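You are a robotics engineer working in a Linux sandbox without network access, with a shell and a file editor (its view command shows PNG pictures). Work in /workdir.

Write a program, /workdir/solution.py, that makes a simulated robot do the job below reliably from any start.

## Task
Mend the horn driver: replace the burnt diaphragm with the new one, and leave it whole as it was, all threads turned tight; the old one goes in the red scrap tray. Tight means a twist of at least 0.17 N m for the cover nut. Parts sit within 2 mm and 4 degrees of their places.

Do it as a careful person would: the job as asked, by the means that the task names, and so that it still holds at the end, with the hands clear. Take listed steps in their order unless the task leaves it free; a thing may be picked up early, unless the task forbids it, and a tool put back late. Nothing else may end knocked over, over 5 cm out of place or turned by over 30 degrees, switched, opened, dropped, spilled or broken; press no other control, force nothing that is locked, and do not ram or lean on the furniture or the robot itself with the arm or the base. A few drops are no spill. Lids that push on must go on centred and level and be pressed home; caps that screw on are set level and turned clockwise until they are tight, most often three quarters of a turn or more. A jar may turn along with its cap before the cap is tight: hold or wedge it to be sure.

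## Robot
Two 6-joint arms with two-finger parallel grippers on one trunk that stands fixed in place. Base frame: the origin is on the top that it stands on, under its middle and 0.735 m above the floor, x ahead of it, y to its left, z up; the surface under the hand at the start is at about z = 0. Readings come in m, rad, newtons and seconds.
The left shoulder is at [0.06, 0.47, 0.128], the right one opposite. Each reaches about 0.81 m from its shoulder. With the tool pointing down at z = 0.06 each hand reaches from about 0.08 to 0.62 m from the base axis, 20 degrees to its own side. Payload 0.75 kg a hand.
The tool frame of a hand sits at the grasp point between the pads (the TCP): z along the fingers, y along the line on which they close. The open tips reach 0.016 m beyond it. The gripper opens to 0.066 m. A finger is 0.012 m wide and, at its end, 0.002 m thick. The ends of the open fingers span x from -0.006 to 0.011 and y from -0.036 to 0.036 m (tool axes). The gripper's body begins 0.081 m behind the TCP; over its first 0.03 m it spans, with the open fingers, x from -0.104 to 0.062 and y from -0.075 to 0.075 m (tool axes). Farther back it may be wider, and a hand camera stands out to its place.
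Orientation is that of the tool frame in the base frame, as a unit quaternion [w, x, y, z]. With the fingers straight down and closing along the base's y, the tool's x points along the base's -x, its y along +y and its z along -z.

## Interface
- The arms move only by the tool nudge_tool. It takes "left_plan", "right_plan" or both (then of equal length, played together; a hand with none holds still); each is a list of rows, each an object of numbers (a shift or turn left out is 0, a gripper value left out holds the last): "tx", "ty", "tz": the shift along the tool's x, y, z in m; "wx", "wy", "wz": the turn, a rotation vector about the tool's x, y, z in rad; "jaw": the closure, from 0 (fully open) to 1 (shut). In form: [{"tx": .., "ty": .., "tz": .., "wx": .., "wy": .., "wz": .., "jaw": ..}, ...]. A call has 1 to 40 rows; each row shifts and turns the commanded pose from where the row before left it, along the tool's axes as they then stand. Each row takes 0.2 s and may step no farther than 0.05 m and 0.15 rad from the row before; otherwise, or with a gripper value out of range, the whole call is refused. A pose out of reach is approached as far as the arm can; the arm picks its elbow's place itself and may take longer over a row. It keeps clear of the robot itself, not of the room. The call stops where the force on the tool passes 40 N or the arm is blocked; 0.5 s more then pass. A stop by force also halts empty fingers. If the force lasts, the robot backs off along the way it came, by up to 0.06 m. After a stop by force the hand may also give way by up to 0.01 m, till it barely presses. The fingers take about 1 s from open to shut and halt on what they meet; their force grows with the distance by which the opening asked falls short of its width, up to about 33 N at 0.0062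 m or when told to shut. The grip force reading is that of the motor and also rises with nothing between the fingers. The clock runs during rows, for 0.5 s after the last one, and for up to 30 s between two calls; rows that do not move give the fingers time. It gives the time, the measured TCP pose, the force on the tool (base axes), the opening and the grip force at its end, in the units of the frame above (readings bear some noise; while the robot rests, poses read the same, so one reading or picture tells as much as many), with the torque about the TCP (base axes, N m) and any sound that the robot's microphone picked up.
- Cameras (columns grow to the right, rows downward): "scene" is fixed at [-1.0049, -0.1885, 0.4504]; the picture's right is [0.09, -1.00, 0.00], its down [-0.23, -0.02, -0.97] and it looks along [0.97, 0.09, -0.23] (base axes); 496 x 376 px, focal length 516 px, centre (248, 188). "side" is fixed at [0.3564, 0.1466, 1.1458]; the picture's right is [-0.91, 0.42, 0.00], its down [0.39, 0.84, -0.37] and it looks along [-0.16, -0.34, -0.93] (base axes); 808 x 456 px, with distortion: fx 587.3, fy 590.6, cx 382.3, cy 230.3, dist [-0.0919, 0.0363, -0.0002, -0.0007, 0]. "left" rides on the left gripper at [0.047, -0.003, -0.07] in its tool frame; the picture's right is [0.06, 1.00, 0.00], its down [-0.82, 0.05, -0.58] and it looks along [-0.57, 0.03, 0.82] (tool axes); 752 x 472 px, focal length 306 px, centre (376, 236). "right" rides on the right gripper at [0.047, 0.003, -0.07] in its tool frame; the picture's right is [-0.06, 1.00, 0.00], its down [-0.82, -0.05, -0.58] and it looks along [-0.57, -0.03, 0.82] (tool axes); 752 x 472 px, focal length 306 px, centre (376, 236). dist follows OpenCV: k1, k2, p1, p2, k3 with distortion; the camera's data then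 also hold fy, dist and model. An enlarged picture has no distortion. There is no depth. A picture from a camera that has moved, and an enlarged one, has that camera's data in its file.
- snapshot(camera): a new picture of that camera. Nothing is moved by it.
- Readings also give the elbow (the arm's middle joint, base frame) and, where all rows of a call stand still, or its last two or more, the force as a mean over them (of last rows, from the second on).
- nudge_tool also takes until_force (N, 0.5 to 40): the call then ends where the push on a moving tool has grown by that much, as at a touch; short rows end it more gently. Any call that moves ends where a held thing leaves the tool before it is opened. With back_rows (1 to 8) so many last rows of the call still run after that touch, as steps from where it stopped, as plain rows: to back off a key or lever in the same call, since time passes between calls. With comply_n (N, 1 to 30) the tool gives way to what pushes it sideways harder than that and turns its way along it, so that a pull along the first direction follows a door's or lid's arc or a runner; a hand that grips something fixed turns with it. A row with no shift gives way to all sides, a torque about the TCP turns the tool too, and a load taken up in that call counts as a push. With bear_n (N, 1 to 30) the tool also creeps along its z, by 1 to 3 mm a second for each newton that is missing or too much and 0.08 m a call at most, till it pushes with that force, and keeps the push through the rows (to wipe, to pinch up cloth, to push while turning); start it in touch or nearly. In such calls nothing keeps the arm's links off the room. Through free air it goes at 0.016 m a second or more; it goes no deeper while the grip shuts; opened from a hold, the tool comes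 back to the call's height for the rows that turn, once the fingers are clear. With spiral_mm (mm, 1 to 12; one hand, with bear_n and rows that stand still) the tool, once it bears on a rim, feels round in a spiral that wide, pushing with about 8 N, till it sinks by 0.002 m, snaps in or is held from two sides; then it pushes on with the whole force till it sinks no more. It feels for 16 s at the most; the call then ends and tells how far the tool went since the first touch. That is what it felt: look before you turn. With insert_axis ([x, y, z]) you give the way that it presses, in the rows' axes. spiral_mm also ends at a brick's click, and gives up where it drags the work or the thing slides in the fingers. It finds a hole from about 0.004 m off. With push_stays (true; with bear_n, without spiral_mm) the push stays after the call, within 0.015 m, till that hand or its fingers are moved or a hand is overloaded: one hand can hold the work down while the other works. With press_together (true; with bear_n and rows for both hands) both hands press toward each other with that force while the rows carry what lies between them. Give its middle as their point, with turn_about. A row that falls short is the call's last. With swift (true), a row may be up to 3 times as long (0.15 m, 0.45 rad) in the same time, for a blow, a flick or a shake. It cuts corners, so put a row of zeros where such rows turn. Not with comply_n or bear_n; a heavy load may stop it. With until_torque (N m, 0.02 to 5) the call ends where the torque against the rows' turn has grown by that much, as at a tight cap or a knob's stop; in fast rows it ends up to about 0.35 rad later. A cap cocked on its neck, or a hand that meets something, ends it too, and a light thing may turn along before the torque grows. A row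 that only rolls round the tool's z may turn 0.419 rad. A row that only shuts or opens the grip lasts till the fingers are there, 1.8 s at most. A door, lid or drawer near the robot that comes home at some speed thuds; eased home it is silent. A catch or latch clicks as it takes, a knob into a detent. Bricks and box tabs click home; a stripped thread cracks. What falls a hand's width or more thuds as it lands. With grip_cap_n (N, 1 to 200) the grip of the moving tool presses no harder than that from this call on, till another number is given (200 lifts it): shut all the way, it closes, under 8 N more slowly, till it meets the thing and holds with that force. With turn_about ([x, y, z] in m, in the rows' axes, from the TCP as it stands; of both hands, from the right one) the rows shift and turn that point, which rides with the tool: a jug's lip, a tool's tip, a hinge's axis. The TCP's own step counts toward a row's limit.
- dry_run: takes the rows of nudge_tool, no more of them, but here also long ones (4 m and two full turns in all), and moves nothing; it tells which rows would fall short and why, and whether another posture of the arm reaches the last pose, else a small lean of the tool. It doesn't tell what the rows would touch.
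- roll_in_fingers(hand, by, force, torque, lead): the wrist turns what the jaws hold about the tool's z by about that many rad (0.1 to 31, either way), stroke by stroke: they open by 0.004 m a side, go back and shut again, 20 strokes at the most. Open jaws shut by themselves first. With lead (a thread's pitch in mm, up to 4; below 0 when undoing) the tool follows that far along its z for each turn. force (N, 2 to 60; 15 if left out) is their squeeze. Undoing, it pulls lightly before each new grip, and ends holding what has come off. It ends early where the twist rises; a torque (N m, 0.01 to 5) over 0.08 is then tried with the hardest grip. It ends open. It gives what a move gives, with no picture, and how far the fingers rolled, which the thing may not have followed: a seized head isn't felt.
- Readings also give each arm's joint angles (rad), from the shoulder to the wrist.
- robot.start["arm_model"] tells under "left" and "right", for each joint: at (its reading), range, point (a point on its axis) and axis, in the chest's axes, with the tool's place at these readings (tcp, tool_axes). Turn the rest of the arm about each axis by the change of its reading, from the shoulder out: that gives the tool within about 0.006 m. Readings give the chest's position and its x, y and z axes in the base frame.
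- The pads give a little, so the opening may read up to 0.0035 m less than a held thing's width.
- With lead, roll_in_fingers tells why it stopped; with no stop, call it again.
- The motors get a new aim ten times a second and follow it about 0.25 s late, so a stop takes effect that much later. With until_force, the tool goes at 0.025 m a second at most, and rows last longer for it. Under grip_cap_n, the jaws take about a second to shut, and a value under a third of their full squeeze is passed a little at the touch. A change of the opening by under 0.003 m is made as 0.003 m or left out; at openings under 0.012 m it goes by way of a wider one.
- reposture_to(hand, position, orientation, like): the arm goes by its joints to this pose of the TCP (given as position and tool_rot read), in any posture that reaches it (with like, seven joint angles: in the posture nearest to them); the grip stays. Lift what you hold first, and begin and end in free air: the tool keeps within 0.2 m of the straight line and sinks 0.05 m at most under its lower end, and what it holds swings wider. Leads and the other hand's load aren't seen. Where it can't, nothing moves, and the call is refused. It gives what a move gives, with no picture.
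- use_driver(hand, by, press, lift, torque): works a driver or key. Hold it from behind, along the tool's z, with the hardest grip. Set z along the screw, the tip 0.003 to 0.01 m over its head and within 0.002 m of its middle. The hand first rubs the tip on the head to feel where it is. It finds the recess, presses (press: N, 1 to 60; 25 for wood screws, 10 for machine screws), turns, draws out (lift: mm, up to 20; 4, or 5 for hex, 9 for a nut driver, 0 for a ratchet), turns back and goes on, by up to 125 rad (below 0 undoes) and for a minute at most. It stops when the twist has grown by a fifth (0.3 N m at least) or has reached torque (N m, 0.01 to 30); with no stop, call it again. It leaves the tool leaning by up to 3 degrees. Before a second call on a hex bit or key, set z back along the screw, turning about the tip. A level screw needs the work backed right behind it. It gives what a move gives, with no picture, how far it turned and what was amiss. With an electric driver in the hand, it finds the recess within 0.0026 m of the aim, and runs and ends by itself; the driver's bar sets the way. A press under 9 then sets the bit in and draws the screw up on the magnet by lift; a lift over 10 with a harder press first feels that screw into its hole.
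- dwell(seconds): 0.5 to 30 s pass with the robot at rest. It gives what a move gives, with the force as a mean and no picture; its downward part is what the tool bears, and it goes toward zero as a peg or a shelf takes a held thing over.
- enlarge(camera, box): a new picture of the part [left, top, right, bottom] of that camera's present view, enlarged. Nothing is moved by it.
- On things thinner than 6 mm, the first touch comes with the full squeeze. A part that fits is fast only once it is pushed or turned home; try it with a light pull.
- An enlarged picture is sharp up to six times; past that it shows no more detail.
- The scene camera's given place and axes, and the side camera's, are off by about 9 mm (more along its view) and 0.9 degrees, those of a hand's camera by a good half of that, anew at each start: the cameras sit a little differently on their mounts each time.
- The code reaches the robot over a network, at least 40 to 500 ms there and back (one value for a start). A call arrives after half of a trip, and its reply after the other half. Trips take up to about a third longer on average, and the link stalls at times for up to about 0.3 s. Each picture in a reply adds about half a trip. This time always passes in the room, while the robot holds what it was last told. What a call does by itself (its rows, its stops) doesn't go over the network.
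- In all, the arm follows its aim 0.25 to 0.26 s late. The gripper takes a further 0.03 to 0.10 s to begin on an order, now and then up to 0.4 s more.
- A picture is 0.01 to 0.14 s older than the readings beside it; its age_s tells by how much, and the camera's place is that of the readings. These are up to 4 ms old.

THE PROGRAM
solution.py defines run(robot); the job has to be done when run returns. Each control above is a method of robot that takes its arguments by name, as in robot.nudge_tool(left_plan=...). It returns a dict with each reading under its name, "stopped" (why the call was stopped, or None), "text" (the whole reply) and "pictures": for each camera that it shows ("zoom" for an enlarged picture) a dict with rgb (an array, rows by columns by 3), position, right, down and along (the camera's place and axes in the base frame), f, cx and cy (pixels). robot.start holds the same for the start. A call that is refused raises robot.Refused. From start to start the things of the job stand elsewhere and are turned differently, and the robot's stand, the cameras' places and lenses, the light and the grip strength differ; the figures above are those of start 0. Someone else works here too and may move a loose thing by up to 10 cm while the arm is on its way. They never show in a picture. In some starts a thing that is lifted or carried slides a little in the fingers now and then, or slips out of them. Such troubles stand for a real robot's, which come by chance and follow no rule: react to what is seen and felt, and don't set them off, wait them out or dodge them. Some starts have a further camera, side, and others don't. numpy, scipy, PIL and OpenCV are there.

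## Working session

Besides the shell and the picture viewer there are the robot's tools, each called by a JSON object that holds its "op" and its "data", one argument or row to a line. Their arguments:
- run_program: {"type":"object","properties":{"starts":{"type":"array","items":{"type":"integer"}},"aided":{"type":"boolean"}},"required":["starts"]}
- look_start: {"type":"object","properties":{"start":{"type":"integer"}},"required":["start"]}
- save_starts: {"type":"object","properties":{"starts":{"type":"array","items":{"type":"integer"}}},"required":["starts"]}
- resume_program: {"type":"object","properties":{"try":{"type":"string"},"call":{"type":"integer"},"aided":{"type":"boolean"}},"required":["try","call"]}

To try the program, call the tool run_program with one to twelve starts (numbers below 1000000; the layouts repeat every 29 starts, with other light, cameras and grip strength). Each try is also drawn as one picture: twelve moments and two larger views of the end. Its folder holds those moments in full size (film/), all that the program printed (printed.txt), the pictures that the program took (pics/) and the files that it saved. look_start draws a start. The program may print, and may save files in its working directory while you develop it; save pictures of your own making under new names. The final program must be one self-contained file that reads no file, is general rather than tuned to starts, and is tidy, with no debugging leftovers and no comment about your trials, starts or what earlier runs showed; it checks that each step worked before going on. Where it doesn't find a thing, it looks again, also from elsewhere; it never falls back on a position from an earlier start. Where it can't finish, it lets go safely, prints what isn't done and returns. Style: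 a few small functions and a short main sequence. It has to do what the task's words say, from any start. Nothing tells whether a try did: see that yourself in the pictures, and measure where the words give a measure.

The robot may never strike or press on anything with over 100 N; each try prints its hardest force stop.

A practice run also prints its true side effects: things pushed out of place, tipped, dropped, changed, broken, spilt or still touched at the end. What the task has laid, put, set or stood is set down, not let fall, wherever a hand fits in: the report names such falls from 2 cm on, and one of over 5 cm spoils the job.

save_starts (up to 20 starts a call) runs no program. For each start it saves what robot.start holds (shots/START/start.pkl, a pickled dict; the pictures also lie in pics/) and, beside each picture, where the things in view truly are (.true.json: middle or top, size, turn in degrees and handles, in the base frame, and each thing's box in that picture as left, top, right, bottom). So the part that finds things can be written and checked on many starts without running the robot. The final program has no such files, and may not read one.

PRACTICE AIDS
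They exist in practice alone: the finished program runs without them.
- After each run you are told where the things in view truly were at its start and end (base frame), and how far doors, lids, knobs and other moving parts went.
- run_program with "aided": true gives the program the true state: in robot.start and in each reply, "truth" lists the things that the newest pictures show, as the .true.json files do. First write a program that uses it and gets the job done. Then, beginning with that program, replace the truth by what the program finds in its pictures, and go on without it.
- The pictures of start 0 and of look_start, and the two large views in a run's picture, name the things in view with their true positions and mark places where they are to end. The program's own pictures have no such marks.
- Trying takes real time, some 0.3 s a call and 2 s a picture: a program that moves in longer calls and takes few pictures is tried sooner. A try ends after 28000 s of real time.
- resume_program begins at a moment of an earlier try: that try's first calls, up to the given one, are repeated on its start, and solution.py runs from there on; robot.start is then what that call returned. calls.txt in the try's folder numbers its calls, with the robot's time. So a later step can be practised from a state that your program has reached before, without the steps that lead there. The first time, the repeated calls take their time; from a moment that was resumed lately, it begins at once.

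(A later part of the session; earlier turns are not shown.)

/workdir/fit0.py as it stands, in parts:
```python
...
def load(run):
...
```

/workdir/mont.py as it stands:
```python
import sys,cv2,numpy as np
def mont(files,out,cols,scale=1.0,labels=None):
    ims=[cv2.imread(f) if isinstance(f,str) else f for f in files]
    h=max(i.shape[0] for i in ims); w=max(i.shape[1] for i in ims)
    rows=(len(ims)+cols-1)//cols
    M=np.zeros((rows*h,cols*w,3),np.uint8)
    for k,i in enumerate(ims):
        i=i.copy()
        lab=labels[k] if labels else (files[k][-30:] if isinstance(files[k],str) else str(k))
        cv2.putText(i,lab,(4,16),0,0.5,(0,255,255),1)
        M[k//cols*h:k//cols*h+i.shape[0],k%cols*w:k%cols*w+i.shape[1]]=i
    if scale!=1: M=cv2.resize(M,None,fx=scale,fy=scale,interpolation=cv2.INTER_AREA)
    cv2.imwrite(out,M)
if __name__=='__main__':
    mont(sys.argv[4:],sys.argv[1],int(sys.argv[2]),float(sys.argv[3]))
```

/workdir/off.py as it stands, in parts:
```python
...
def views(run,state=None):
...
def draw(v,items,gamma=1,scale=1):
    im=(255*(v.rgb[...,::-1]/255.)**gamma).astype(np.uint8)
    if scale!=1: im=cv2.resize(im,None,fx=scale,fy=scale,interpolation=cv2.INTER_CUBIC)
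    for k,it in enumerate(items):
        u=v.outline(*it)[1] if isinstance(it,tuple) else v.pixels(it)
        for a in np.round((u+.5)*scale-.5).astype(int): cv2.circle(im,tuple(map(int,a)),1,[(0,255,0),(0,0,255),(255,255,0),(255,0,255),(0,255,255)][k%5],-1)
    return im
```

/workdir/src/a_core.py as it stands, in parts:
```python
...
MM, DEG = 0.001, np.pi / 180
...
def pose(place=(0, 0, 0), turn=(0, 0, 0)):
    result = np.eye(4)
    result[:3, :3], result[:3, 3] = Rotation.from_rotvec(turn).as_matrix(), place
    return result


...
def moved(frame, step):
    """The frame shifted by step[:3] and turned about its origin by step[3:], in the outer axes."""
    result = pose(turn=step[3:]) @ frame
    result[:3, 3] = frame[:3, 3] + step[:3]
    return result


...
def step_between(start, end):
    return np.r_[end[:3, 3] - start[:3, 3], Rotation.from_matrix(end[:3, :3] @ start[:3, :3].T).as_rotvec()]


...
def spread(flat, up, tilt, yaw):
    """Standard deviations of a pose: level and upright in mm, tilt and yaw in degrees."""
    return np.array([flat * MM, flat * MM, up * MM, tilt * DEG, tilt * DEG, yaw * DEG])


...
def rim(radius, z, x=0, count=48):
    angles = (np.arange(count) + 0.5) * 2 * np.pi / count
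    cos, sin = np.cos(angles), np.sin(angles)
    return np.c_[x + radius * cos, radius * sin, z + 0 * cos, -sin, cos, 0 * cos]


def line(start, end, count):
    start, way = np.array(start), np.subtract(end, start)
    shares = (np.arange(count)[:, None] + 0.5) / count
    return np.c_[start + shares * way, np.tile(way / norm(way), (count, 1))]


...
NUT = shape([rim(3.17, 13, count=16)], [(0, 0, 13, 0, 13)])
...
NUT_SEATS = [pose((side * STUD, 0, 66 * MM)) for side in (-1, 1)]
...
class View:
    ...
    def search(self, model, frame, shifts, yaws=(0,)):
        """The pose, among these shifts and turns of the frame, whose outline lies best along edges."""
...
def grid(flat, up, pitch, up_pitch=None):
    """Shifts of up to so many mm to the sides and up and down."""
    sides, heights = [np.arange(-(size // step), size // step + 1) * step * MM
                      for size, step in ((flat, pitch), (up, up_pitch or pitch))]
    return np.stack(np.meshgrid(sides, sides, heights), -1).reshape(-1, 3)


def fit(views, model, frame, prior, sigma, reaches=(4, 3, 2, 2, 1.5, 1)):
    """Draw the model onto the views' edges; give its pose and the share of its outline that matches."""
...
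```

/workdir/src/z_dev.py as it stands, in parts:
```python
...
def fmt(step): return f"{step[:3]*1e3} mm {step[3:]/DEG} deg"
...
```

```bash
cd /workdir && ls && cat src/a_core.py
```

```text
V.pkl
V2.pkl
ba.py
body.py
devlib.py
drv.pkl
drv0.py
fing.pkl
fing0.py
fing1.py
fit0.py
lag.py
mk.sh
mont.py
off.py
pics
runs
shots
solution.py
src
start0
v
"""Mend a horn driver with the right hand: swap the burnt diaphragm for the new one.

The arm's readings are off by millimetres and degrees, so edge models of the fingers, the driver
and its parts are fitted to the hand camera's pictures, and the hand is steered by those fits.
Poses are 4 x 4 matrices in the base frame, lengths are in metres and angles in radians.
"""
from collections import namedtuple

import cv2
import numpy as np
from numpy.linalg import inv, norm
from scipy.spatial.transform import Rotation

MM, DEG = 0.001, np.pi / 180


class Trouble(Exception):
    """A step did not work, and trying again did not help."""


# ---------------------------------------------------------------- geometry

def pose(place=(0, 0, 0), turn=(0, 0, 0)):
    result = np.eye(4)
    result[:3, :3], result[:3, 3] = Rotation.from_rotvec(turn).as_matrix(), place
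    return result


def yawed(place, yaw):
    return pose(place, (0, 0, yaw))


def hand_down(place, yaw):
    """The tool pointing straight down, its camera looking the way of yaw."""
    return yawed(place, yaw) @ pose(turn=(0, np.pi, 0))


def yaw_of(frame):
    return np.arctan2(-frame[0, 1], frame[1, 1])


def wrap(angle, period=2 * np.pi):
    return (angle + period / 2) % period - period / 2


def moved(frame, step):
    """The frame shifted by step[:3] and turned about its origin by step[3:], in the outer axes."""
    result = pose(turn=step[3:]) @ frame
    result[:3, 3] = frame[:3, 3] + step[:3]
    return result


def raised(frame, height):
    return pose((0, 0, height)) @ frame


def step_between(start, end):
    return np.r_[end[:3, 3] - start[:3, 3], Rotation.from_matrix(end[:3, :3] @ start[:3, :3].T).as_rotvec()]


def carried(frame, points):
    return np.asarray(points) @ frame[:3, :3].T + frame[:3, 3]


def spread(flat, up, tilt, yaw):
    """Standard deviations of a pose: level and upright in mm, tilt and yaw in degrees."""
    return np.array([flat * MM, flat * MM, up * MM, tilt * DEG, tilt * DEG, yaw * DEG])


# ---------------------------------------------------------------- shapes, measured in mm

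# edges: rows of a point and its tangent; solids: upright cylinders (x, y, radius, foot, top) that hide edges
Shape = namedtuple("Shape", "edges solids")


def rim(radius, z, x=0, count=48):
    angles = (np.arange(count) + 0.5) * 2 * np.pi / count
    cos, sin = np.cos(angles), np.sin(angles)
    return np.c_[x + radius * cos, radius * sin, z + 0 * cos, -sin, cos, 0 * cos]


def line(start, end, count):
    start, way = np.array(start), np.subtract(end, start)
    shares = (np.arange(count)[:, None] + 0.5) / count
    return np.c_[start + shares * way, np.tile(way / norm(way), (count, 1))]


def shape(edges, solids=()):
    return Shape(np.vstack(edges) * MM, np.reshape(solids, (-1, 5)) * MM)


def joined(base, part, *frames):
    """The base shape with the part standing upright at each of these frames."""
    edges, solids = [base.edges], [base.solids]
    for frame in frames:
        edges.append(np.c_[carried(frame, part.edges[:, :3]), part.edges[:, 3:] @ frame[:3, :3].T])
        feet = carried(frame, part.solids[:, [0, 1, 3]])
        solids.append(np.c_[feet[:, :2], part.solids[:, 2], feet[:, 2], part.solids[:, 4] + frame[2, 3]])
    return Shape(np.vstack(edges), np.vstack(solids))


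def finger_shape(gap):
    edges = []
    for side in (1, -1):
        y = gap / MM / 2 - 0.1
        edges += [line((6.7, side * y, 16), (0.1, side * y, 16.1), 10),
                  line((-2.3, side * (y + 0.2), 14.1), (-19.43, side * (y + 4.99), -33), 24),
                  line((8.64, side * (y + 2.11), 14.8), (13.17, side * (y + 12.25), -8), 20)]
    return shape(edges)


def finger_hull(gap, side):
    corners = np.array([(8.4, 0, 16), (8.4, 1.6, 16), (-1.6, 0, 16), (-27, 7, -54), (-19, 50, -54), (20, 40, -43),
                        (16.5, 20, -25)]) * MM
    return (corners + (0, gap / 2, 0)) * (1, side, 1)


def body_shape():
    edges = [rim(56.04, 60, count=96), rim(60, 21.2, count=60)]
    for side in (1, -1):
        edges += [line((side * 67.7, -58, 4.8), (side * 67.7, -16, 4.8), 10),
                  line((side * 67.7, 16, 4.8), (side * 67.7, 58, 4.8), 10),
                  line((-64, side * 61.8, 4.8), (64, side * 61.8, 4.8), 26),
                  line((side * 89.9, -10, 3.4), (side * 89.9, 10, 3.4), 4),
                  line((side * 70, 12.1, 3.4), (side * 88, 12.1, 3.4), 4),
                  line((side * 70, -12.1, 3.4), (side * 88, -12.1, 3.4), 4),
                  rim(4.8, 6.8, side * 80, 8)]
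    return shape(edges, [(0, 0, 59.5, 22, 43), (0, 0, 55.8, 5, 60)])


STUD = 44 * MM
BODY = body_shape()
COVER = shape([rim(25.96, 26), rim(16.04, 26.4)],
              [(0, 0, 29, 0, 23), (0, 0, 25.8, 0, 26), (34, 0, 12, 0, 6), (-34, 0, 12, 0, 6),
               (45, 0, 12, 0, 6), (-45, 0, 12, 0, 6)])
NUT = shape([rim(3.17, 13, count=16)], [(0, 0, 13, 0, 13)])
SEAT = pose((0, 0, 60 * MM))
NUT_SEATS = [pose((side * STUD, 0, 66 * MM)) for side in (-1, 1)]


# ---------------------------------------------------------------- pictures

class View:
    """A picture, with the camera's pose and a mask of what the fingers hide."""

    def __init__(self, picture):
        self.rgb, self.focal = picture["rgb"], picture["f"]
        self.middle = np.array([picture["cx"], picture["cy"]]) - 0.5
        axes = np.c_[picture["right"], picture["down"], picture["along"]]
        self.camera = pose(picture["position"], Rotation.from_matrix(axes).as_rotvec())
        self.masked = np.zeros(self.rgb.shape[:2], np.uint8)
        smooth = cv2.GaussianBlur(self.rgb.astype(np.float32), (0, 0), 0.7)
        self.slopes = cv2.Sobel(smooth, -1, 1, 0) / 8, cv2.Sobel(smooth, -1, 0, 1) / 8

    def pixels(self, points):
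        local = carried(inv(self.camera), points)
        return local[..., :2] / np.maximum(local[..., 2:], MM) * self.focal + self.middle

    def on_level(self, pixel, height):
        """The point at this height that the pixel shows."""
        ray = self.camera[:3, :3] @ np.r_[(pixel - self.middle) / self.focal, 1]
        return self.camera[:3, 3] + ray * (height - self.camera[2, 3]) / min(ray[2], -1e-3)

    def mask(self, points, margin=4):
        hull = cv2.convexHull(self.pixels(points).clip(-20000, 20000).round().astype(np.int32))
        cv2.fillPoly(self.masked, [hull], 1)
        cv2.polylines(self.masked, [hull], True, 1, 2 * margin)

    def shows(self, pixels):
        inside = ((pixels > 4) & (pixels < np.array(self.masked.shape[::-1]) - 5)).all(-1)
        columns, rows = np.moveaxis(np.where(inside[..., None], pixels, 0).round().astype(int), -1, 0)
        return inside & (self.masked[rows, columns] == 0)

    def outline(self, model, frame):
        """The model's edge points that can be seen, with their pixels and their normals in the picture."""
        points, eye = model.edges[:, :3], carried(inv(frame), self.camera[:3, 3])
        pixels = self.pixels(carried(frame, points))
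        seen, rays = self.shows(pixels), eye - points
        for x, y, radius, foot, top in model.solids:
            offsets = points[:, :2] - (x, y)
            nearest = -(offsets * rays[:, :2]).sum(1) / (rays[:, :2] ** 2).sum(1)
            share = nearest.clip(*[((z - points[:, 2]) / rays[:, 2]).clip(0, 1) for z in (foot, top)])
            seen &= (points[:, 2] > top - 0.2 * MM) | (norm(offsets + share[:, None] * rays[:, :2], axis=1) > radius)
        along = self.pixels(carried(frame, points[seen] + 0.1 * model.edges[seen, 3:])) - pixels[seen]
        return points[seen], pixels[seen], along[:, ::-1] * (1, -1) / norm(along, axis=1, keepdims=True)

    def edges_near(self, pixels, normals, reach):
        """How far along each normal the likeliest edge lies, and a weight from its contrast."""
        offsets = np.arange(-2 * reach - 1, 2 * reach + 1.01, 0.5)
        tangents = normals[:, ::-1] * (1, -1)
        grids = [(pixels + k * tangents)[:, None] + offsets[:, None] * normals[:, None] for k in (-1, 0, 1)]
        x, y = [sum(cv2.remap(slope, grid.astype(np.float32), None, cv2.INTER_CUBIC) for grid in grids) / 3
                for slope in self.slopes]
        across, along = [norm(x * way[:, None, :1] + y * way[:, None, 1:], axis=2) for way in (normals, tangents)]
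        before, here, after = across[:, :-2], across[:, 1:-1], across[:, 2:]
        peaks = (here > before) & (here >= after) & (here > 2 * along[:, 1:-1]) & (here > 2.5)
        merit = peaks * np.sqrt(here) * np.exp(-0.5 * (offsets[1:-1] / reach) ** 2)
        best = np.arange(len(pixels)), merit.argmax(1)
        bend = np.minimum(before[best] - 2 * here[best] + after[best], -1e-6)
        distances = offsets[1:-1][best[1]] + peaks[best] * 0.25 * (before[best] - after[best]) / bend
        return distances, peaks[best] * np.minimum(here[best] / 15, 1)

    def search(self, model, frame, shifts, yaws=(0,)):
        """The pose, among these shifts and turns of the frame, whose outline lies best along edges."""
        x, y = self.slopes
        xx, xy, yy = [cv2.GaussianBlur((a * b).sum(2), (0, 0), 1.5) for a, b in ((x, x), (x, y), (y, y))]
        cos2, sin2 = (xx - yy) / (xx + yy + 30), 2 * xy / (xx + yy + 30)
        best, best_score = frame, -np.inf
        for yaw in yaws:
            turned = moved(frame, (0, 0, 0, 0, 0, yaw))
            points, _, normals = self.outline(model, turned)
            pixels = self.pixels(carried(turned, points) + shifts[:, None])
            seen = self.shows(pixels)
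            columns, rows = np.moveaxis((pixels * seen[..., None]).round().astype(int), -1, 0)
            agreement = cos2[rows, columns] * (normals[:, 0] ** 2 - normals[:, 1] ** 2) \
                + sin2[rows, columns] * 2 * normals[:, 0] * normals[:, 1]
            scores = (agreement * seen).sum(1) / (len(points) + 10)
            if scores.max() > best_score:
                best, best_score = moved(turned, np.r_[shifts[scores.argmax()], 0, 0, 0]), scores.max()
        return best


def grid(flat, up, pitch, up_pitch=None):
    """Shifts of up to so many mm to the sides and up and down."""
    sides, heights = [np.arange(-(size // step), size // step + 1) * step * MM
                      for size, step in ((flat, pitch), (up, up_pitch or pitch))]
    return np.stack(np.meshgrid(sides, sides, heights), -1).reshape(-1, 3)


def fit(views, model, frame, prior, sigma, reaches=(4, 3, 2, 2, 1.5, 1)):
    """Draw the model onto the views' edges; give its pose and the share of its outline that matches."""
    for reach in reaches:
        matches = []
        for view in views:
            points, pixels, normals = view.outline(model, frame)
            if len(points) < 8:
                return frame, 0.0
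            distances, weights = view.edges_near(pixels, normals, reach)
            matches.append((view, points, pixels + distances[:, None] * normals, normals, weights))
        weights = np.concatenate([match[-1] for match in matches])

        def misses(trial):
            return np.concatenate([((view.pixels(carried(trial, points)) - found) * normals).sum(1)
                                   for view, points, found, normals, _ in matches])

        for _ in range(3):
            miss = misses(frame)
            slope = np.array([misses(moved(frame, 1e-6 * way)) - miss for way in np.eye(6)]) / 1e-6
            weighted = slope * weights / (1 + (2 * miss / reach) ** 2)
            pull = weighted @ miss + step_between(prior, frame) / sigma ** 2
            frame = moved(frame, -np.linalg.solve(weighted @ slope.T + np.diag(sigma ** -2.0), pull))
    return frame, np.mean((abs(miss) < 0.8) & (weights > 0))
```

```bash
cd /workdir && cat src/b_hand.py src/z_dev.py src/t1.py mk.sh off.py; ls runs
```

```text
# ---------------------------------------------------------------- the arm

OPEN = 66 * MM
TIP = 16 * MM                                             # from the TCP to the fingers' ends
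JOINTS = [0, 1, 3, 4, 5, 6]
FRICTION = np.array([2.5, 10, 8, 5, 5, 4]) * 0.001        # how far each joint trails its aim


class Hand:
    """The right arm and its camera. Poses are true ones, as far as the last sight of the driver tells."""

    def __init__(self, robot):
        self.robot, self.reply = robot, robot.start
        self.error, self.lag = np.zeros(6), np.zeros(6)
        self.given_mount = inv(self.reading) @ View(robot.start["pictures"]["right"]).camera
        self.mount = self.given_mount

    @property
    def reading(self):
        w, x, y, z = self.reply["right_tool_rot"]
        return pose(self.reply["right_position"], Rotation.from_quat([x, y, z, w]).as_rotvec())

    @property
    def pose(self):
        return moved(self.reading, self.error)

    @property
    def gap(self):
        return self.reply["right_finger_gap"]

    @property
    def wrist(self):
        return self.reply["right_joint angles"][6]

    def jacobian(self):
        model, chain, axes, points = self.robot.start["arm_model"]["right"], np.eye(4), [], []
        for joint in JOINTS:
            axis, point = np.array(model["axis"][joint]), np.array(model["point"][joint])
            axes.append(chain[:3, :3] @ axis)
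            points.append(carried(chain, point))
            angle = self.reply["right_joint angles"][joint] - model["at"][joint]
            chain = chain @ pose(point, axis * angle) @ pose(-point)
        return np.c_[np.cross(axes, carried(chain, model["tcp"]) - np.array(points)), axes].T

    def play(self, rows, **options):
        rows = [{name: float(value) for name, value in row.items()} for row in rows]
        self.reply = self.robot.nudge_tool(right_plan=rows, **options)
        return self.reply["stopped"]

    def shift(self, step, pace=25 * MM, **options):
        """Shift and turn the aim by this step in the base's axes; give the reason if the move was stopped."""
        count = int(np.clip(np.ceil(max(norm(step[:3]) / pace, norm(step[3:]) / 0.14)), 1, 40))
        before, rows = self.reading, []
        for k in range(count):
            axes = moved(before, np.multiply(step, k / count))[:3, :3]
            values = np.r_[step[:3] @ axes, step[3:] @ axes] / count
            rows.append(dict(zip(("tx", "ty", "tz", "wx", "wy", "wz"), values)))
        stopped = self.play(rows, **options)
        unmet = np.linalg.solve(self.jacobian(), step - step_between(before, self.reading))
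        self.lag = np.zeros(6) if stopped else np.clip(self.lag + unmet, -FRICTION, FRICTION)
        return stopped

    def toward(self, goal, **options):
        """One move to the goal, leading each joint by its friction."""
        jacobian, step = self.jacobian(), step_between(self.pose, goal)
        lead = 0.7 * FRICTION * np.tanh(np.linalg.solve(jacobian, step) / 0.0015)
        return self.shift(step + jacobian @ (lead - self.lag), **options)

    def go(self, goal, flat=3 * MM, up=3 * MM, tries=3, **options):
        """Move until the hand is this near to the goal; tell whether it got there."""
        for _ in range(tries):
            if self.toward(goal, **options):
                raise Trouble("the hand met something on its way")
            miss = step_between(self.pose, goal)
            if norm(miss[:2]) < flat and abs(miss[2]) < up and norm(miss[3:]) < 1.0 * DEG:
                return True
        return False

    def jaws(self, gap, **options):
        self.play([{"jaw": 1 - gap / OPEN}], **options)

    def look(self, points=None):
        """A picture from the hand, enlarged to hold these points if any are given."""
        if points is None:
            picture = self.robot.snapshot(camera="right")["pictures"]["right"]
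        else:
            frame = View(self.robot.start["pictures"]["right"])
            frame.camera = self.pose @ self.mount
            pixels, size = frame.pixels(points), frame.rgb.shape[1::-1]
            box = np.r_[pixels.min(0).clip(0, np.subtract(size, 40)), pixels.max(0).clip(40, size)]
            picture = self.robot.enlarge(camera="right", box=[int(side) for side in box])["pictures"]["zoom"]
        view = View(picture)
        view.reading = view.camera @ inv(self.given_mount)
        view.tool = moved(view.reading, self.error)
        view.camera = view.tool @ self.mount
        for side in (1, -1):
            view.mask(carried(view.tool, finger_hull(self.gap, side)))
        return view

    def calibrate(self):
        """Find how the camera truly sits on the hand, from the open fingers in its pictures."""
        fingers = finger_shape(OPEN)
        views = [self.look(), self.look(carried(self.pose, [(15 * MM, -50 * MM, TIP), (-20 * MM, 50 * MM, 0)]))]
        for view in views:
            view.camera, view.masked[:] = np.eye(4), 0
        given = inv(self.given_mount)
        guess = views[0].search(fingers, given, grid(10, 18, 0.6, 1.2))
        sigma = np.array([4 * MM, 4 * MM, 8 * MM, 0.7 * DEG, 0.7 * DEG, 0.7 * DEG])
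        guess, _ = fit(views[:1], fingers, guess, given, sigma)
        tool, match = fit(views, fingers, guess, given, sigma, (3, 2, 1.5, 1))
        if match > 0.7:
            self.mount = inv(tool)
        return match > 0.7

    def correct(self, view, seen, true):
        """A fixed thing was seen at one pose and is known to be at another: mend the hand's pose by it."""
        view.tool = true @ inv(seen) @ view.tool
        view.camera = view.tool @ self.mount
        self.error = step_between(view.reading, view.tool)


# ---- development only
import pickle, time
np.set_printoptions(precision=2, suppress=True, linewidth=170)
class Spy:
    def __init__(s, robot):
        s.robot, s.start, s.Refused, s.log = robot, robot.start, robot.Refused, [('start', {}, robot.start)]
    def __getattr__(s, name):
        def call(**kw):
            r = getattr(s.robot, name)(**kw); s.log.append((name, kw, r)); return r
        return call
    def save(s): pickle.dump(s.log, open('log.pkl', 'wb'))
def fmt(step): return f"{step[:3]*1e3} mm {step[3:]/DEG} deg"
def state(hand, tag='', ref=None):
    r = hand.reply
    print(len(hand.robot.log)-1, tag, 't', r['time_s'], fmt(step_between(ref, hand.pose)) if ref is not None else hand.pose[:3,3]*1e3, 'F', r['right_ft_force'], 'T', r['right_ft_torque'], 'gap', r['right_finger_gap'], r['right_finger_force'], 'w', hand.wrist, r['stopped'] or '', extra(r))
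def extra(r): return [l for l in r['text'].split('\n') if not l.startswith(('left', 'right', 'chest', 'time_s'))] or ''
def keep(hand, driver, **kw):
    pickle.dump(dict(mount=hand.mount, given=hand.given_mount, error=hand.error, driver=driver, **kw), open('state.pkl', 'wb'))
def restore(hand, run):
    s = pickle.load(open(f'/workdir/runs/{run}/state.pkl', 'rb')); hand.mount, hand.given_mount, hand.error = s['mount'], s['given'], s['error']; return s
def run(robot):
    spy = Spy(robot)
    try: main(spy)
    finally: spy.save()
def fix(hand, driver, model, wide=False):
    view = hand.look()
    guess = view.search(model, driver, grid(24, 10, 1.5, 5), np.arange(-6, 7, 2)*DEG) if wide else view.search(model, driver, grid(3, 2, 0.5, 1))
    seen, match = fit([view], model, guess, driver, spread(30, 30, 10, 10))
    print('fix', round(match, 2), fmt(step_between(driver, seen)))
    hand.correct(view, seen, driver); print('   err', fmt(hand.error))
    return view
def main(robot):
    hand = Hand(robot)
    T = {t['name']: t for t in robot.start['truth']}
    driver = yawed(np.array(T['back cover']['centre'])*[1,1,0], -45*DEG)
    WHOLE = joined(joined(BODY, COVER, SEAT), NUT, *NUT_SEATS)
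    hand.go(hand_down(carried(driver, (-0.03, -0.12, 0.2)), -45*DEG))
    print(hand.calibrate(), fmt(step_between(hand.given_mount, hand.mount)))
    hand.go(hand_down(carried(driver, (-STUD, 0, 0.19)), -45*DEG))
    fix(hand, driver, WHOLE, True)
    at = lambda z, a=0: hand_down(carried(driver, (-STUD, 0, z+TIP)), (-45+a)*DEG)
    hand.go(at(0.095, -28)); hand.jaws(0.034)
    fix(hand, driver, WHOLE)
    for k in range(8):
        ok = hand.go(at(0.069, -28), 0.5*MM, 1*MM, 1); state(hand, 'go', at(0.069, -28))
        if ok: break
    fix(hand, driver, WHOLE); state(hand, 'fixed', at(0.069, -28))
    keep(hand, driver)
    for k in range(3):
        hand.jaws(0); state(hand, 'shut', at(0.069, -28))
        for j in range(7 if k == 0 else 1):
            hand.play([dict(wz=-8*DEG)]*(1 if k == 0 else 7)); state(hand, 'turn', at(0.069))
        hand.look(carried(driver, [(-.065,-.03,.079),(-.02,.03,.079)]))
        hand.jaws(0.034); hand.play([dict(wz=14*DEG)]*4); state(hand, 'back', at(0.069, -28))
    r = robot.roll_in_fingers(hand='right', by=-0.8, lead=-1.0); hand.reply = r; state(hand, 'roll', at(0.069))
    hand.look(carried(driver, [(-.065,-.03,.079),(-.02,.03,.079)]))
#!/bin/bash
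cd /workdir/src; cat a_core.py b_hand.py $(ls [c-y]_*.py 2>/dev/null) z_dev.py $1 > ../solution.py; python3 -c "import ast;ast.parse(open('../solution.py').read())"
import sys,pickle,glob
src=''.join(open(f).read() for f in ['src/a_core.py','src/b_hand.py']+sorted(glob.glob('src/[c-y]_*.py'))+['src/z_dev.py'])
exec(src)
from mont import mont
def views(run,state=None):
    L=pickle.load(open(f'runs/{run}/log.pkl','rb')); S=pickle.load(open(f'runs/{state or run}/state.pkl','rb')); out=[]; last=None
    for k,(name,kw,r) in enumerate(L):
        if 'right_position' in r: last=r
        if name in('snapshot','enlarge') and kw['camera']=='right':
            v=View(list(r['pictures'].values())[0]); v.reading=v.camera@inv(S['given']); v.tool=moved(v.reading,S['error']); v.camera=v.tool@S['mount']; v.gap=last['right_finger_gap']; v.k=k; v.truth=r.get('truth'); v.zoom=name=='enlarge'; v.reply=last
            for side in (1,-1): v.mask(carried(v.tool,finger_hull(v.gap,side)))
            out.append(v)
    return out,S,L
def draw(v,items,gamma=1,scale=1):
    im=(255*(v.rgb[...,::-1]/255.)**gamma).astype(np.uint8)
    if scale!=1: im=cv2.resize(im,None,fx=scale,fy=scale,interpolation=cv2.INTER_CUBIC)
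    for k,it in enumerate(items):
        u=v.outline(*it)[1] if isinstance(it,tuple) else v.pixels(it)
        for a in np.round((u+.5)*scale-.5).astype(int): cv2.circle(im,tuple(map(int,a)),1,[(0,255,0),(0,0,255),(255,255,0),(255,0,255),(0,255,255)][k%5],-1)
    return im
003_start5
004_start5
005_start1
005_start10
005_start3
005_start6
006_start1
006_start2
006_start3
006_start4
007_start5
```

View /workdir/start0/pics/000_side.png

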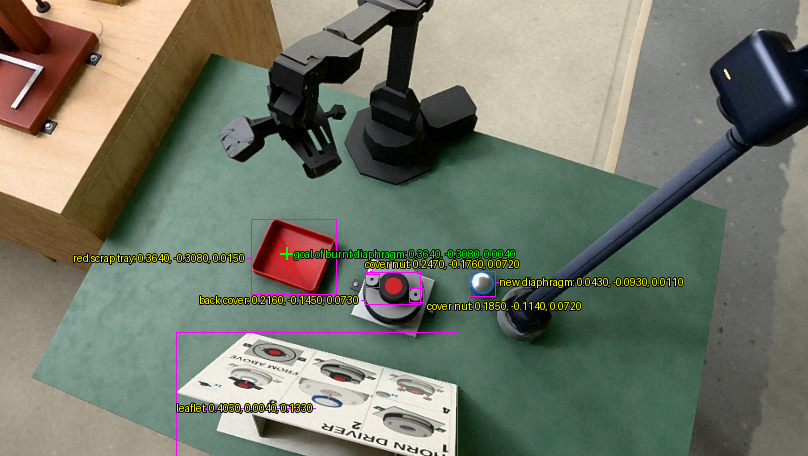

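```bash
cd /workdir && cat runs/007_start5/printed.txt | cut -c1-260; ls runs/007_start5/pics; python3 -c "
import json;print(json.dumps(json.load(open('shots/5/pics/000_side.true.json')) if __import__('os').path.exists('shots/5/pics/000_side.true.json') else json.load(open('shots/5/pics/000_right.true.json')))[:3000])"
```

```text
True [-3.99  2.9   5.73] mm [0.45 0.21 0.37] deg
fix 0.93 [ 6.01 -6.15 -0.24] mm [-1.54 -0.5   2.18] deg
   err [-3.03  2.43  1.49] mm [ 1.54  0.5  -2.18] deg
fix 0.97 [ 0.33  0.34 -0.02] mm [0.24 0.25 0.1 ] deg
   err [-3.77  2.6   1.26] mm [ 1.3   0.25 -2.28] deg
12 go t 18.7 [-0.96  0.49  1.46] mm [ 0.41  0.19 -0.31] deg F [0.9, 1.6, 2.1] T [-0.18, 0.05, -0.01] gap 0.034 0.1 w 2.47  
13 go t 19.7 [ 1.04 -0.31  0.16] mm [ 0.11 -0.02 -0.06] deg F [0.0, -2.4, -0.3] T [0.18, -0.02, -0.04] gap 0.034 0.1 w 2.464  
14 go t 20.6 [ 0.74 -0.21  0.06] mm [ 0.04 -0.11 -0.06] deg F [0.1, 0.5, 0.3] T [-0.08, 0.06, -0.01] gap 0.034 0.1 w 2.466  
15 go t 21.5 [-0.76 -0.11 -0.14] mm [ 0.14  0.4  -0.06] deg F [1.0, 1.4, 0.9] T [-0.06, -0.05, 0.02] gap 0.034 0.0 w 2.461  
16 go t 22.4 [ 0.34 -0.11 -0.04] mm [ 0.02  0.05 -0.06] deg F [0.1, -0.4, 0.8] T [-0.07, 0.09, -0.02] gap 0.034 0.0 w 2.468  
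fix 0.97 [-0.3  -0.02  0.02] mm [0.02 0.01 0.04] deg
   err [-3.45  2.67  1.22] mm [ 1.28  0.24 -2.32] deg
17 fixed t 22.4 [ 0.66 -0.05 -0.08] mm [ 0.    0.05 -0.1 ] deg F [0.1, -0.4, 0.8] T [-0.07, 0.09, -0.02] gap 0.034 0.0 w 2.468  
18 shut t 24.0 [-1.14  0.05 -0.48] mm [-0.09  0.11  0.22] deg F [-0.4, 0.6, 3.5] T [-0.18, 0.17, 0.06] gap 0.0224 32.4 w 2.464  
19 turn t 24.9 [-1.34  0.35 -0.48] mm [  0.11   0.18 -21.08] deg F [0.2, 0.0, 2.4] T [-0.06, -0.06, -0.11] gap 0.0222 33.0 w 2.346  
20 turn t 25.8 [-1.54  0.25 -0.48] mm [  0.04   0.14 -12.86] deg F [-1.6, -0.7, 0.6] T [0.14, 0.0, -0.08] gap 0.0222 33.3 w 2.204  
21 turn t 26.8 [-1.64  0.05 -0.38] mm [-0.   0.2 -4.5] deg F [-1.6, -2.4, 1.8] T [0.21, -0.11, -0.07] gap 0.0222 32.4 w 2.058  
22 turn t 27.7 [-1.74 -0.05 -0.38] mm [-0.05  0.26  3.53] deg F [-0.9, -3.1, 5.7] T [0.07, -0.13, -0.03] gap 0.0222 33.4 w 1.918  
23 turn t 28.6 [-1.84 -0.25 -0.38] mm [ 0.01  0.27 11.47] deg F [-2.1, -2.7, 5.3] T [0.08, -0.11, -0.02] gap 0.0222 33.0 w 1.778  
24 turn t 29.7 [-1.94 -0.35 -0.28] mm [-0.05  0.33 19.84] deg F [-2.4, -3.9, 4.4] T [0.13, -0.14, -0.06] gap 0.0222 33.4 w 1.632  
25 turn t 30.6 [-2.04 -0.45 -0.08] mm [-0.    0.35 27.28] deg F [-2.2, -3.6, 7.5] T [-0.02, 0.03, -0.05] gap 0.0222 33.0 w 1.501  
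28 back t 33.6 [-0.44  0.15 -0.58] mm [ 0.09 -0.03  0.38] deg F [0.5, -3.4, -0.3] T [0.16, -0.07, 0.02] gap 0.0342 0.1 w 2.463  
29 shut t 34.9 [-1.24  0.65 -0.68] mm [0.16 0.06 0.22] deg F [0.6, 0.9, 3.4] T [-0.22, 0.2, 0.07] gap 0.023 32.9 w 2.464  
30 turn t 37.1 [-3.14 -0.05 -0.58] mm [-0.16  0.29 27.51] deg F [-2.8, -3.3, 7.0] T [0.19, -0.15, -0.02] gap 0.0222 33.2 w 1.503  
33 back t 40.4 [ 0.06  0.95 -0.68] mm [ 0.27 -0.16 -0.11] deg F [-0.1, -1.3, -0.7] T [0.14, -0.02, -0.01] gap 0.0342 0.0 w 2.471  
34 shut t 41.6 [-1.54  1.15 -0.78] mm [ 0.18 -0.09 -0.1 ] deg F [0.0, -1.3, 1.6] T [-0.08, 0.24, 0.02] gap 0.0231 32.3 w 2.473  
35 turn t 43.7 [-3.74  0.05 -0.68] mm [-0.11  0.39 27.62] deg F [-3.0, -3.9, 8.5] T [0.09, -0.13, -0.06] gap 0.0222 32.8 w 1.503  
38 back t 46.7 [-0.64 -0.15 -0.98] mm [ 0.    0.05 -0.04] deg F [-1.8, -4.7, -0.7] T [0.2, -0.05, -0.01] gap 0.0342 0.0 w 2.468  
39 roll t 53.2 [-0.94  0.65 -1.18] mm [ 0.18  0.01 17.61] deg F [-0.3, -0.2, -0.5] T [0.16, -0.03, 0.01] gap 0.0375 0.0 w 1.674  ['fingers rolled: -0.803', 'strokes: 1']
000_left.json
000_left.png
000_right.json
000_right.png
000_scene.json
000_scene.png
000_side.json
000_side.png
002_right.json
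002_right.png
003_zoom.json
003_zoom.png
008_right.json
008_right.png
013_right.json
013_right.png
020_right.json
020_right.png
030_zoom.json
030_zoom.png
036_zoom.json
036_zoom.png
043_zoom.json
043_zoom.png
048_zoom.json
048_zoom.png
{"time_s": 0.0, "things": [{"name": "new diaphragm", "centre": [0.069, -0.08, 0.011], "size": [0.05, 0.05, 0.022], "yaw": 102.0, "tilt": 0, "foot_top_z": [0.0, 0.023], "box": [466, 332, 493, 359]}, {"name": "back cover", "centre": [0.216, -0.145, 0.073], "size": [0.108, 0.058, 0.026], "yaw": -45.0, "tilt": 0, "foot_top_z": [0.06, 0.086], "box": [451, 229, 484, 287]}, {"name": "cover nut", "centre": [0.185, -0.114, 0.072], "size": [0.025, 0.025, 0.013], "yaw": -45.0, "tilt": 0, "foot_top_z": [0.066, 0.079], "box": [456, 272, 471, 286]}, {"name": "cover nut", "centre": [0.247, -0.176, 0.072], "size": [0.025, 0.025, 0.013], "yaw": -45.0, "tilt": 0, "foot_top_z": [0.066, 0.079], "box": [465, 226, 479, 240]}, {"name": "red scrap tray", "top": [0.364, -0.308, 0.004], "size": [0.128, 0.108], "yaw": -45.0}, {"name": "red scrap tray", "centre": [0.364, -0.308, 0.015], "size": [0.14, 0.12, 0.03], "yaw": -45.0, "tilt": 0, "foot_top_z": [0.0, 0.03], "box": [452, 121, 522, 198]}, {"name": "leaflet", "centre": [0.424, 0.007, 0.133], "size": [0.42, 0.193, 0.265], "yaw": -47.0, "tilt": 0, "foot_top_z": [0.0, 0.265], "box": [255, 49, 412, 334]}]}
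```

View /workdir/runs/007_start5/pics/048_zoom.png

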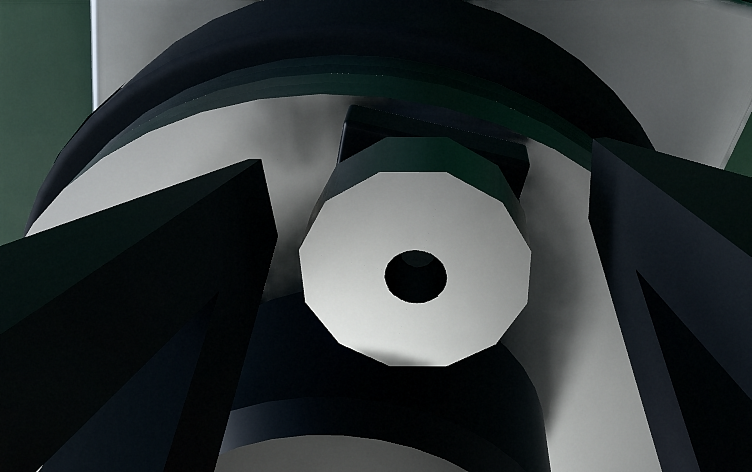

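View /workdir/runs/007_start5/pics/020_right.png

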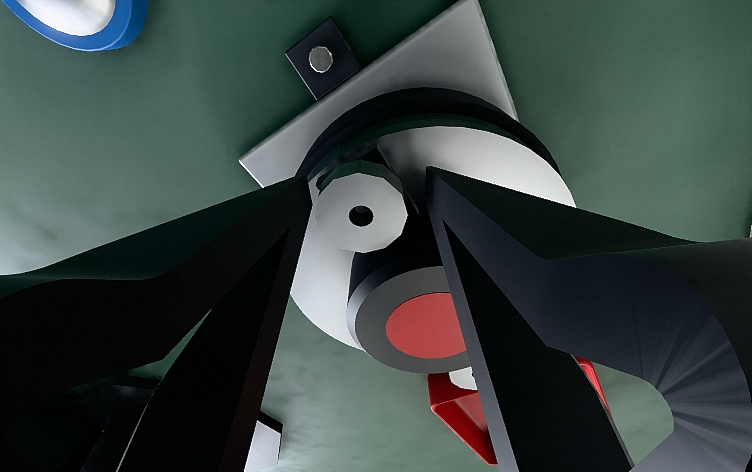

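```bash
cd /workdir && python3 - <<'E'
s=open('src/b_hand.py').read()
s=s.replace("view.reading = view.camera @ inv(self.given_mount)\n        view.tool = moved(view.reading, self.error)\n","view.reading, view.tool = self.reading, self.pose\n")
open('src/b_hand.py','w').write(s)
s=open('src/a_core.py').read()
s=s.replace('''def shape(edges, solids=()):''','''def polygon(radius, z, corners, count):
    angles = np.arange(corners + 1) * 2 * np.pi / corners
    points = np.c_[radius * np.cos(angles), radius * np.sin(angles), z + 0 * angles]
    return np.vstack([line(start, end, count) for start, end in zip(points, points[1:])])


def shape(edges, solids=()):''')
s=s.replace('''NUT = shape([rim(3.17, 13, count=16)], [(0, 0, 13, 0, 13)])''','''NUT = shape([rim(3.17, 13, count=16), polygon(12.5, 13, 10, 4)], [(0, 0, 13, 0, 13)])
NUT_ROOM = shape([np.zeros((0, 6))], [(0, 0, 13.5, 0, 25)])''')
open('src/a_core.py','w').write(s)
E
cat > /tmp/o1.py <<'E'
exec(open('off.py').read())
V,S,L=views('007_start5')
driver=S['driver']
for v in V[3:]:
    v.reading=pose(v.reply['right_position'],Rotation.from_quat(np.roll(v.reply['right_tool_rot'],-1)).as_rotvec()); v.tool=moved(v.reading,S['error']); v.camera=v.tool@S['mount']
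    seat=driver@NUT_SEATS[0]
    g=v.search(NUT,seat,grid(3,3,0.5,1),np.arange(-18,18,3)*DEG)
    f,m=fit([v],NUT,g,seat,spread(5,5,1,50))
    print(v.k,v.zoom,round(m,2),fmt(step_between(seat,f)),[ (t['yaw'],t['foot_top_z']) for t in v.truth if t['name']=='cover nut'][:1])
cv2.imwrite('v/a.png',draw(v,[(NUT,f)],0.7))
E
python3 /tmp/o1.py
```

```text
11 False 0.86 [-0.62  0.14  2.2 ] mm [-0.05 -0.09 -2.76] deg [(-45.0, [0.066, 0.079])]
17 False 0.71 [-0.77  0.06  1.78] mm [  0.03  -0.11 -10.49] deg [(-45.0, [0.066, 0.079])]
26 True 0.71 [-1.62 -0.48  2.46] mm [-0.48  0.36 13.84] deg [(7.0, [0.066, 0.079])]
31 True 0.74 [-1.55 -0.25  2.4 ] mm [0.06 0.14 7.13] deg [(55.0, [0.066, 0.079])]
36 True 0.7 [-1.31 -0.33  2.41] mm [ 0.18  0.01 -6.93] deg [(101.0, [0.066, 0.079])]
40 True 0.61 [-1.3  -0.61  2.12] mm [ -0.61  -0.14 -16.55] deg [(133.0, [0.066, 0.079])]
```

```bash
cd /workdir && cat > /tmp/o1.py <<'E'
exec(open('off.py').read())
V,S,L=views('007_start5')
driver=S['driver']
for R in (12.5,12.8,13.0,13.15,13.4):
  NUT = shape([rim(3.17, 13, count=16), polygon(R, 13, 10, 4)], [(0, 0, 13, 0, 13)])
  print(R)
  for v in V[3:]:
    v.reading=pose(v.reply['right_position'],Rotation.from_quat(np.roll(v.reply['right_tool_rot'],-1)).as_rotvec()); v.tool=moved(v.reading,S['error']); v.camera=v.tool@S['mount']
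    seat=driver@NUT_SEATS[0]
    g=v.search(NUT,seat,grid(3,3,0.5,1),np.arange(-18,18,3)*DEG)
    f,m=fit([v],NUT,g,seat,spread(5,5,1,50))
    print(v.k,v.zoom,round(m,2),fmt(step_between(seat,f)),[ (t['yaw'],) for t in v.truth if t['name']=='cover nut'][:1])
  if R==13.0: cv2.imwrite('v/a.png',draw(v,[(NUT,f)],0.7))
E
python3 /tmp/o1.py
```

```text
12.5
11 False 0.86 [-0.62  0.14  2.2 ] mm [-0.05 -0.09 -2.76] deg [(-45.0,)]
17 False 0.71 [-0.77  0.06  1.78] mm [  0.03  -0.11 -10.49] deg [(-45.0,)]
26 True 0.71 [-1.62 -0.48  2.46] mm [-0.48  0.36 13.84] deg [(7.0,)]
31 True 0.74 [-1.55 -0.25  2.4 ] mm [0.06 0.14 7.13] deg [(55.0,)]
36 True 0.7 [-1.31 -0.33  2.41] mm [ 0.18  0.01 -6.93] deg [(101.0,)]
40 True 0.61 [-1.3  -0.61  2.12] mm [ -0.61  -0.14 -16.55] deg [(133.0,)]
12.8
11 False 0.8 [-0.52 -0.78  0.21] mm [-0.03 -0.   -2.67] deg [(-45.0,)]
17 False 0.66 [-0.66 -0.88  0.26] mm [ -0.05  -0.07 -11.14] deg [(-45.0,)]
26 True 0.5 [-0.72 -0.78  0.92] mm [  0.11   0.15 -10.24] deg [(7.0,)]
31 True 0.49 [-0.74 -0.5   1.03] mm [ 0.4   0.39 13.28] deg [(55.0,)]
36 True 0.4 [-0.76 -0.67  1.22] mm [-0.07  0.19  5.32] deg [(101.0,)]
40 True 0.34 [-0.48 -1.2   0.48] mm [ -0.57  -0.1  -16.54] deg [(133.0,)]
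13.0
11 False 0.8 [-0.44 -1.4  -1.15] mm [-0.    0.05 -2.6 ] deg [(-45.0,)]
17 False 0.66 [-0.57 -1.53 -0.83] mm [ -0.07  -0.05 -11.34] deg [(-45.0,)]
26 True 0.49 [ 0.01 -1.25 -0.36] mm [  0.13   0.01 -16.31] deg [(7.0,)]
31 True 0.39 [-0.17 -0.91 -0.08] mm [-0.17  0.69  1.87] deg [(55.0,)]
36 True 0.52 [ 0.27 -1.26 -0.32] mm [  0.29   0.17 -12.46] deg [(101.0,)]
40 True 0.39 [ 0.02 -1.49 -0.64] mm [-0.08 -0.15 13.47] deg [(133.0,)]
13.15
11 False 0.82 [-0.38 -1.86 -2.15] mm [-0.04  0.08 -4.15] deg [(-45.0,)]
17 False 0.69 [-0.59 -1.91 -1.38] mm [-0.04  0.1  -5.53] deg [(-45.0,)]
26 True 0.47 [ 0.51 -1.57 -1.25] mm [  0.14  -0.08 -15.97] deg [(7.0,)]
31 True 0.51 [ 0.45 -1.   -0.91] mm [ 0.29  0.45 13.04] deg [(55.0,)]
36 True 0.55 [ 1.06 -1.61 -1.49] mm [  0.35   0.14 -17.12] deg [(101.0,)]
40 True 0.41 [ 0.64 -1.97 -1.57] mm [  0.4    0.11 -16.22] deg [(133.0,)]
13.4
11 False 0.8 [-0.28 -2.66 -3.91] mm [ 0.    0.12 -3.83] deg [(-45.0,)]
17 False 0.56 [-0.52 -2.65 -2.59] mm [0.17 0.18 1.81] deg [(-45.0,)]
26 True 0.45 [ 1.31 -1.99 -2.66] mm [  0.31  -0.08 -15.66] deg [(7.0,)]
31 True 0.36 [ 1.28 -1.6  -2.47] mm [0.06 0.23 6.9 ] deg [(55.0,)]
36 True 0.45 [ 1.7  -2.02 -2.66] mm [  0.34  -0.01 -12.33] deg [(101.0,)]
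40 True 0.36 [ 1.42 -2.58 -2.99] mm [  0.4    0.   -16.15] deg [(133.0,)]
```

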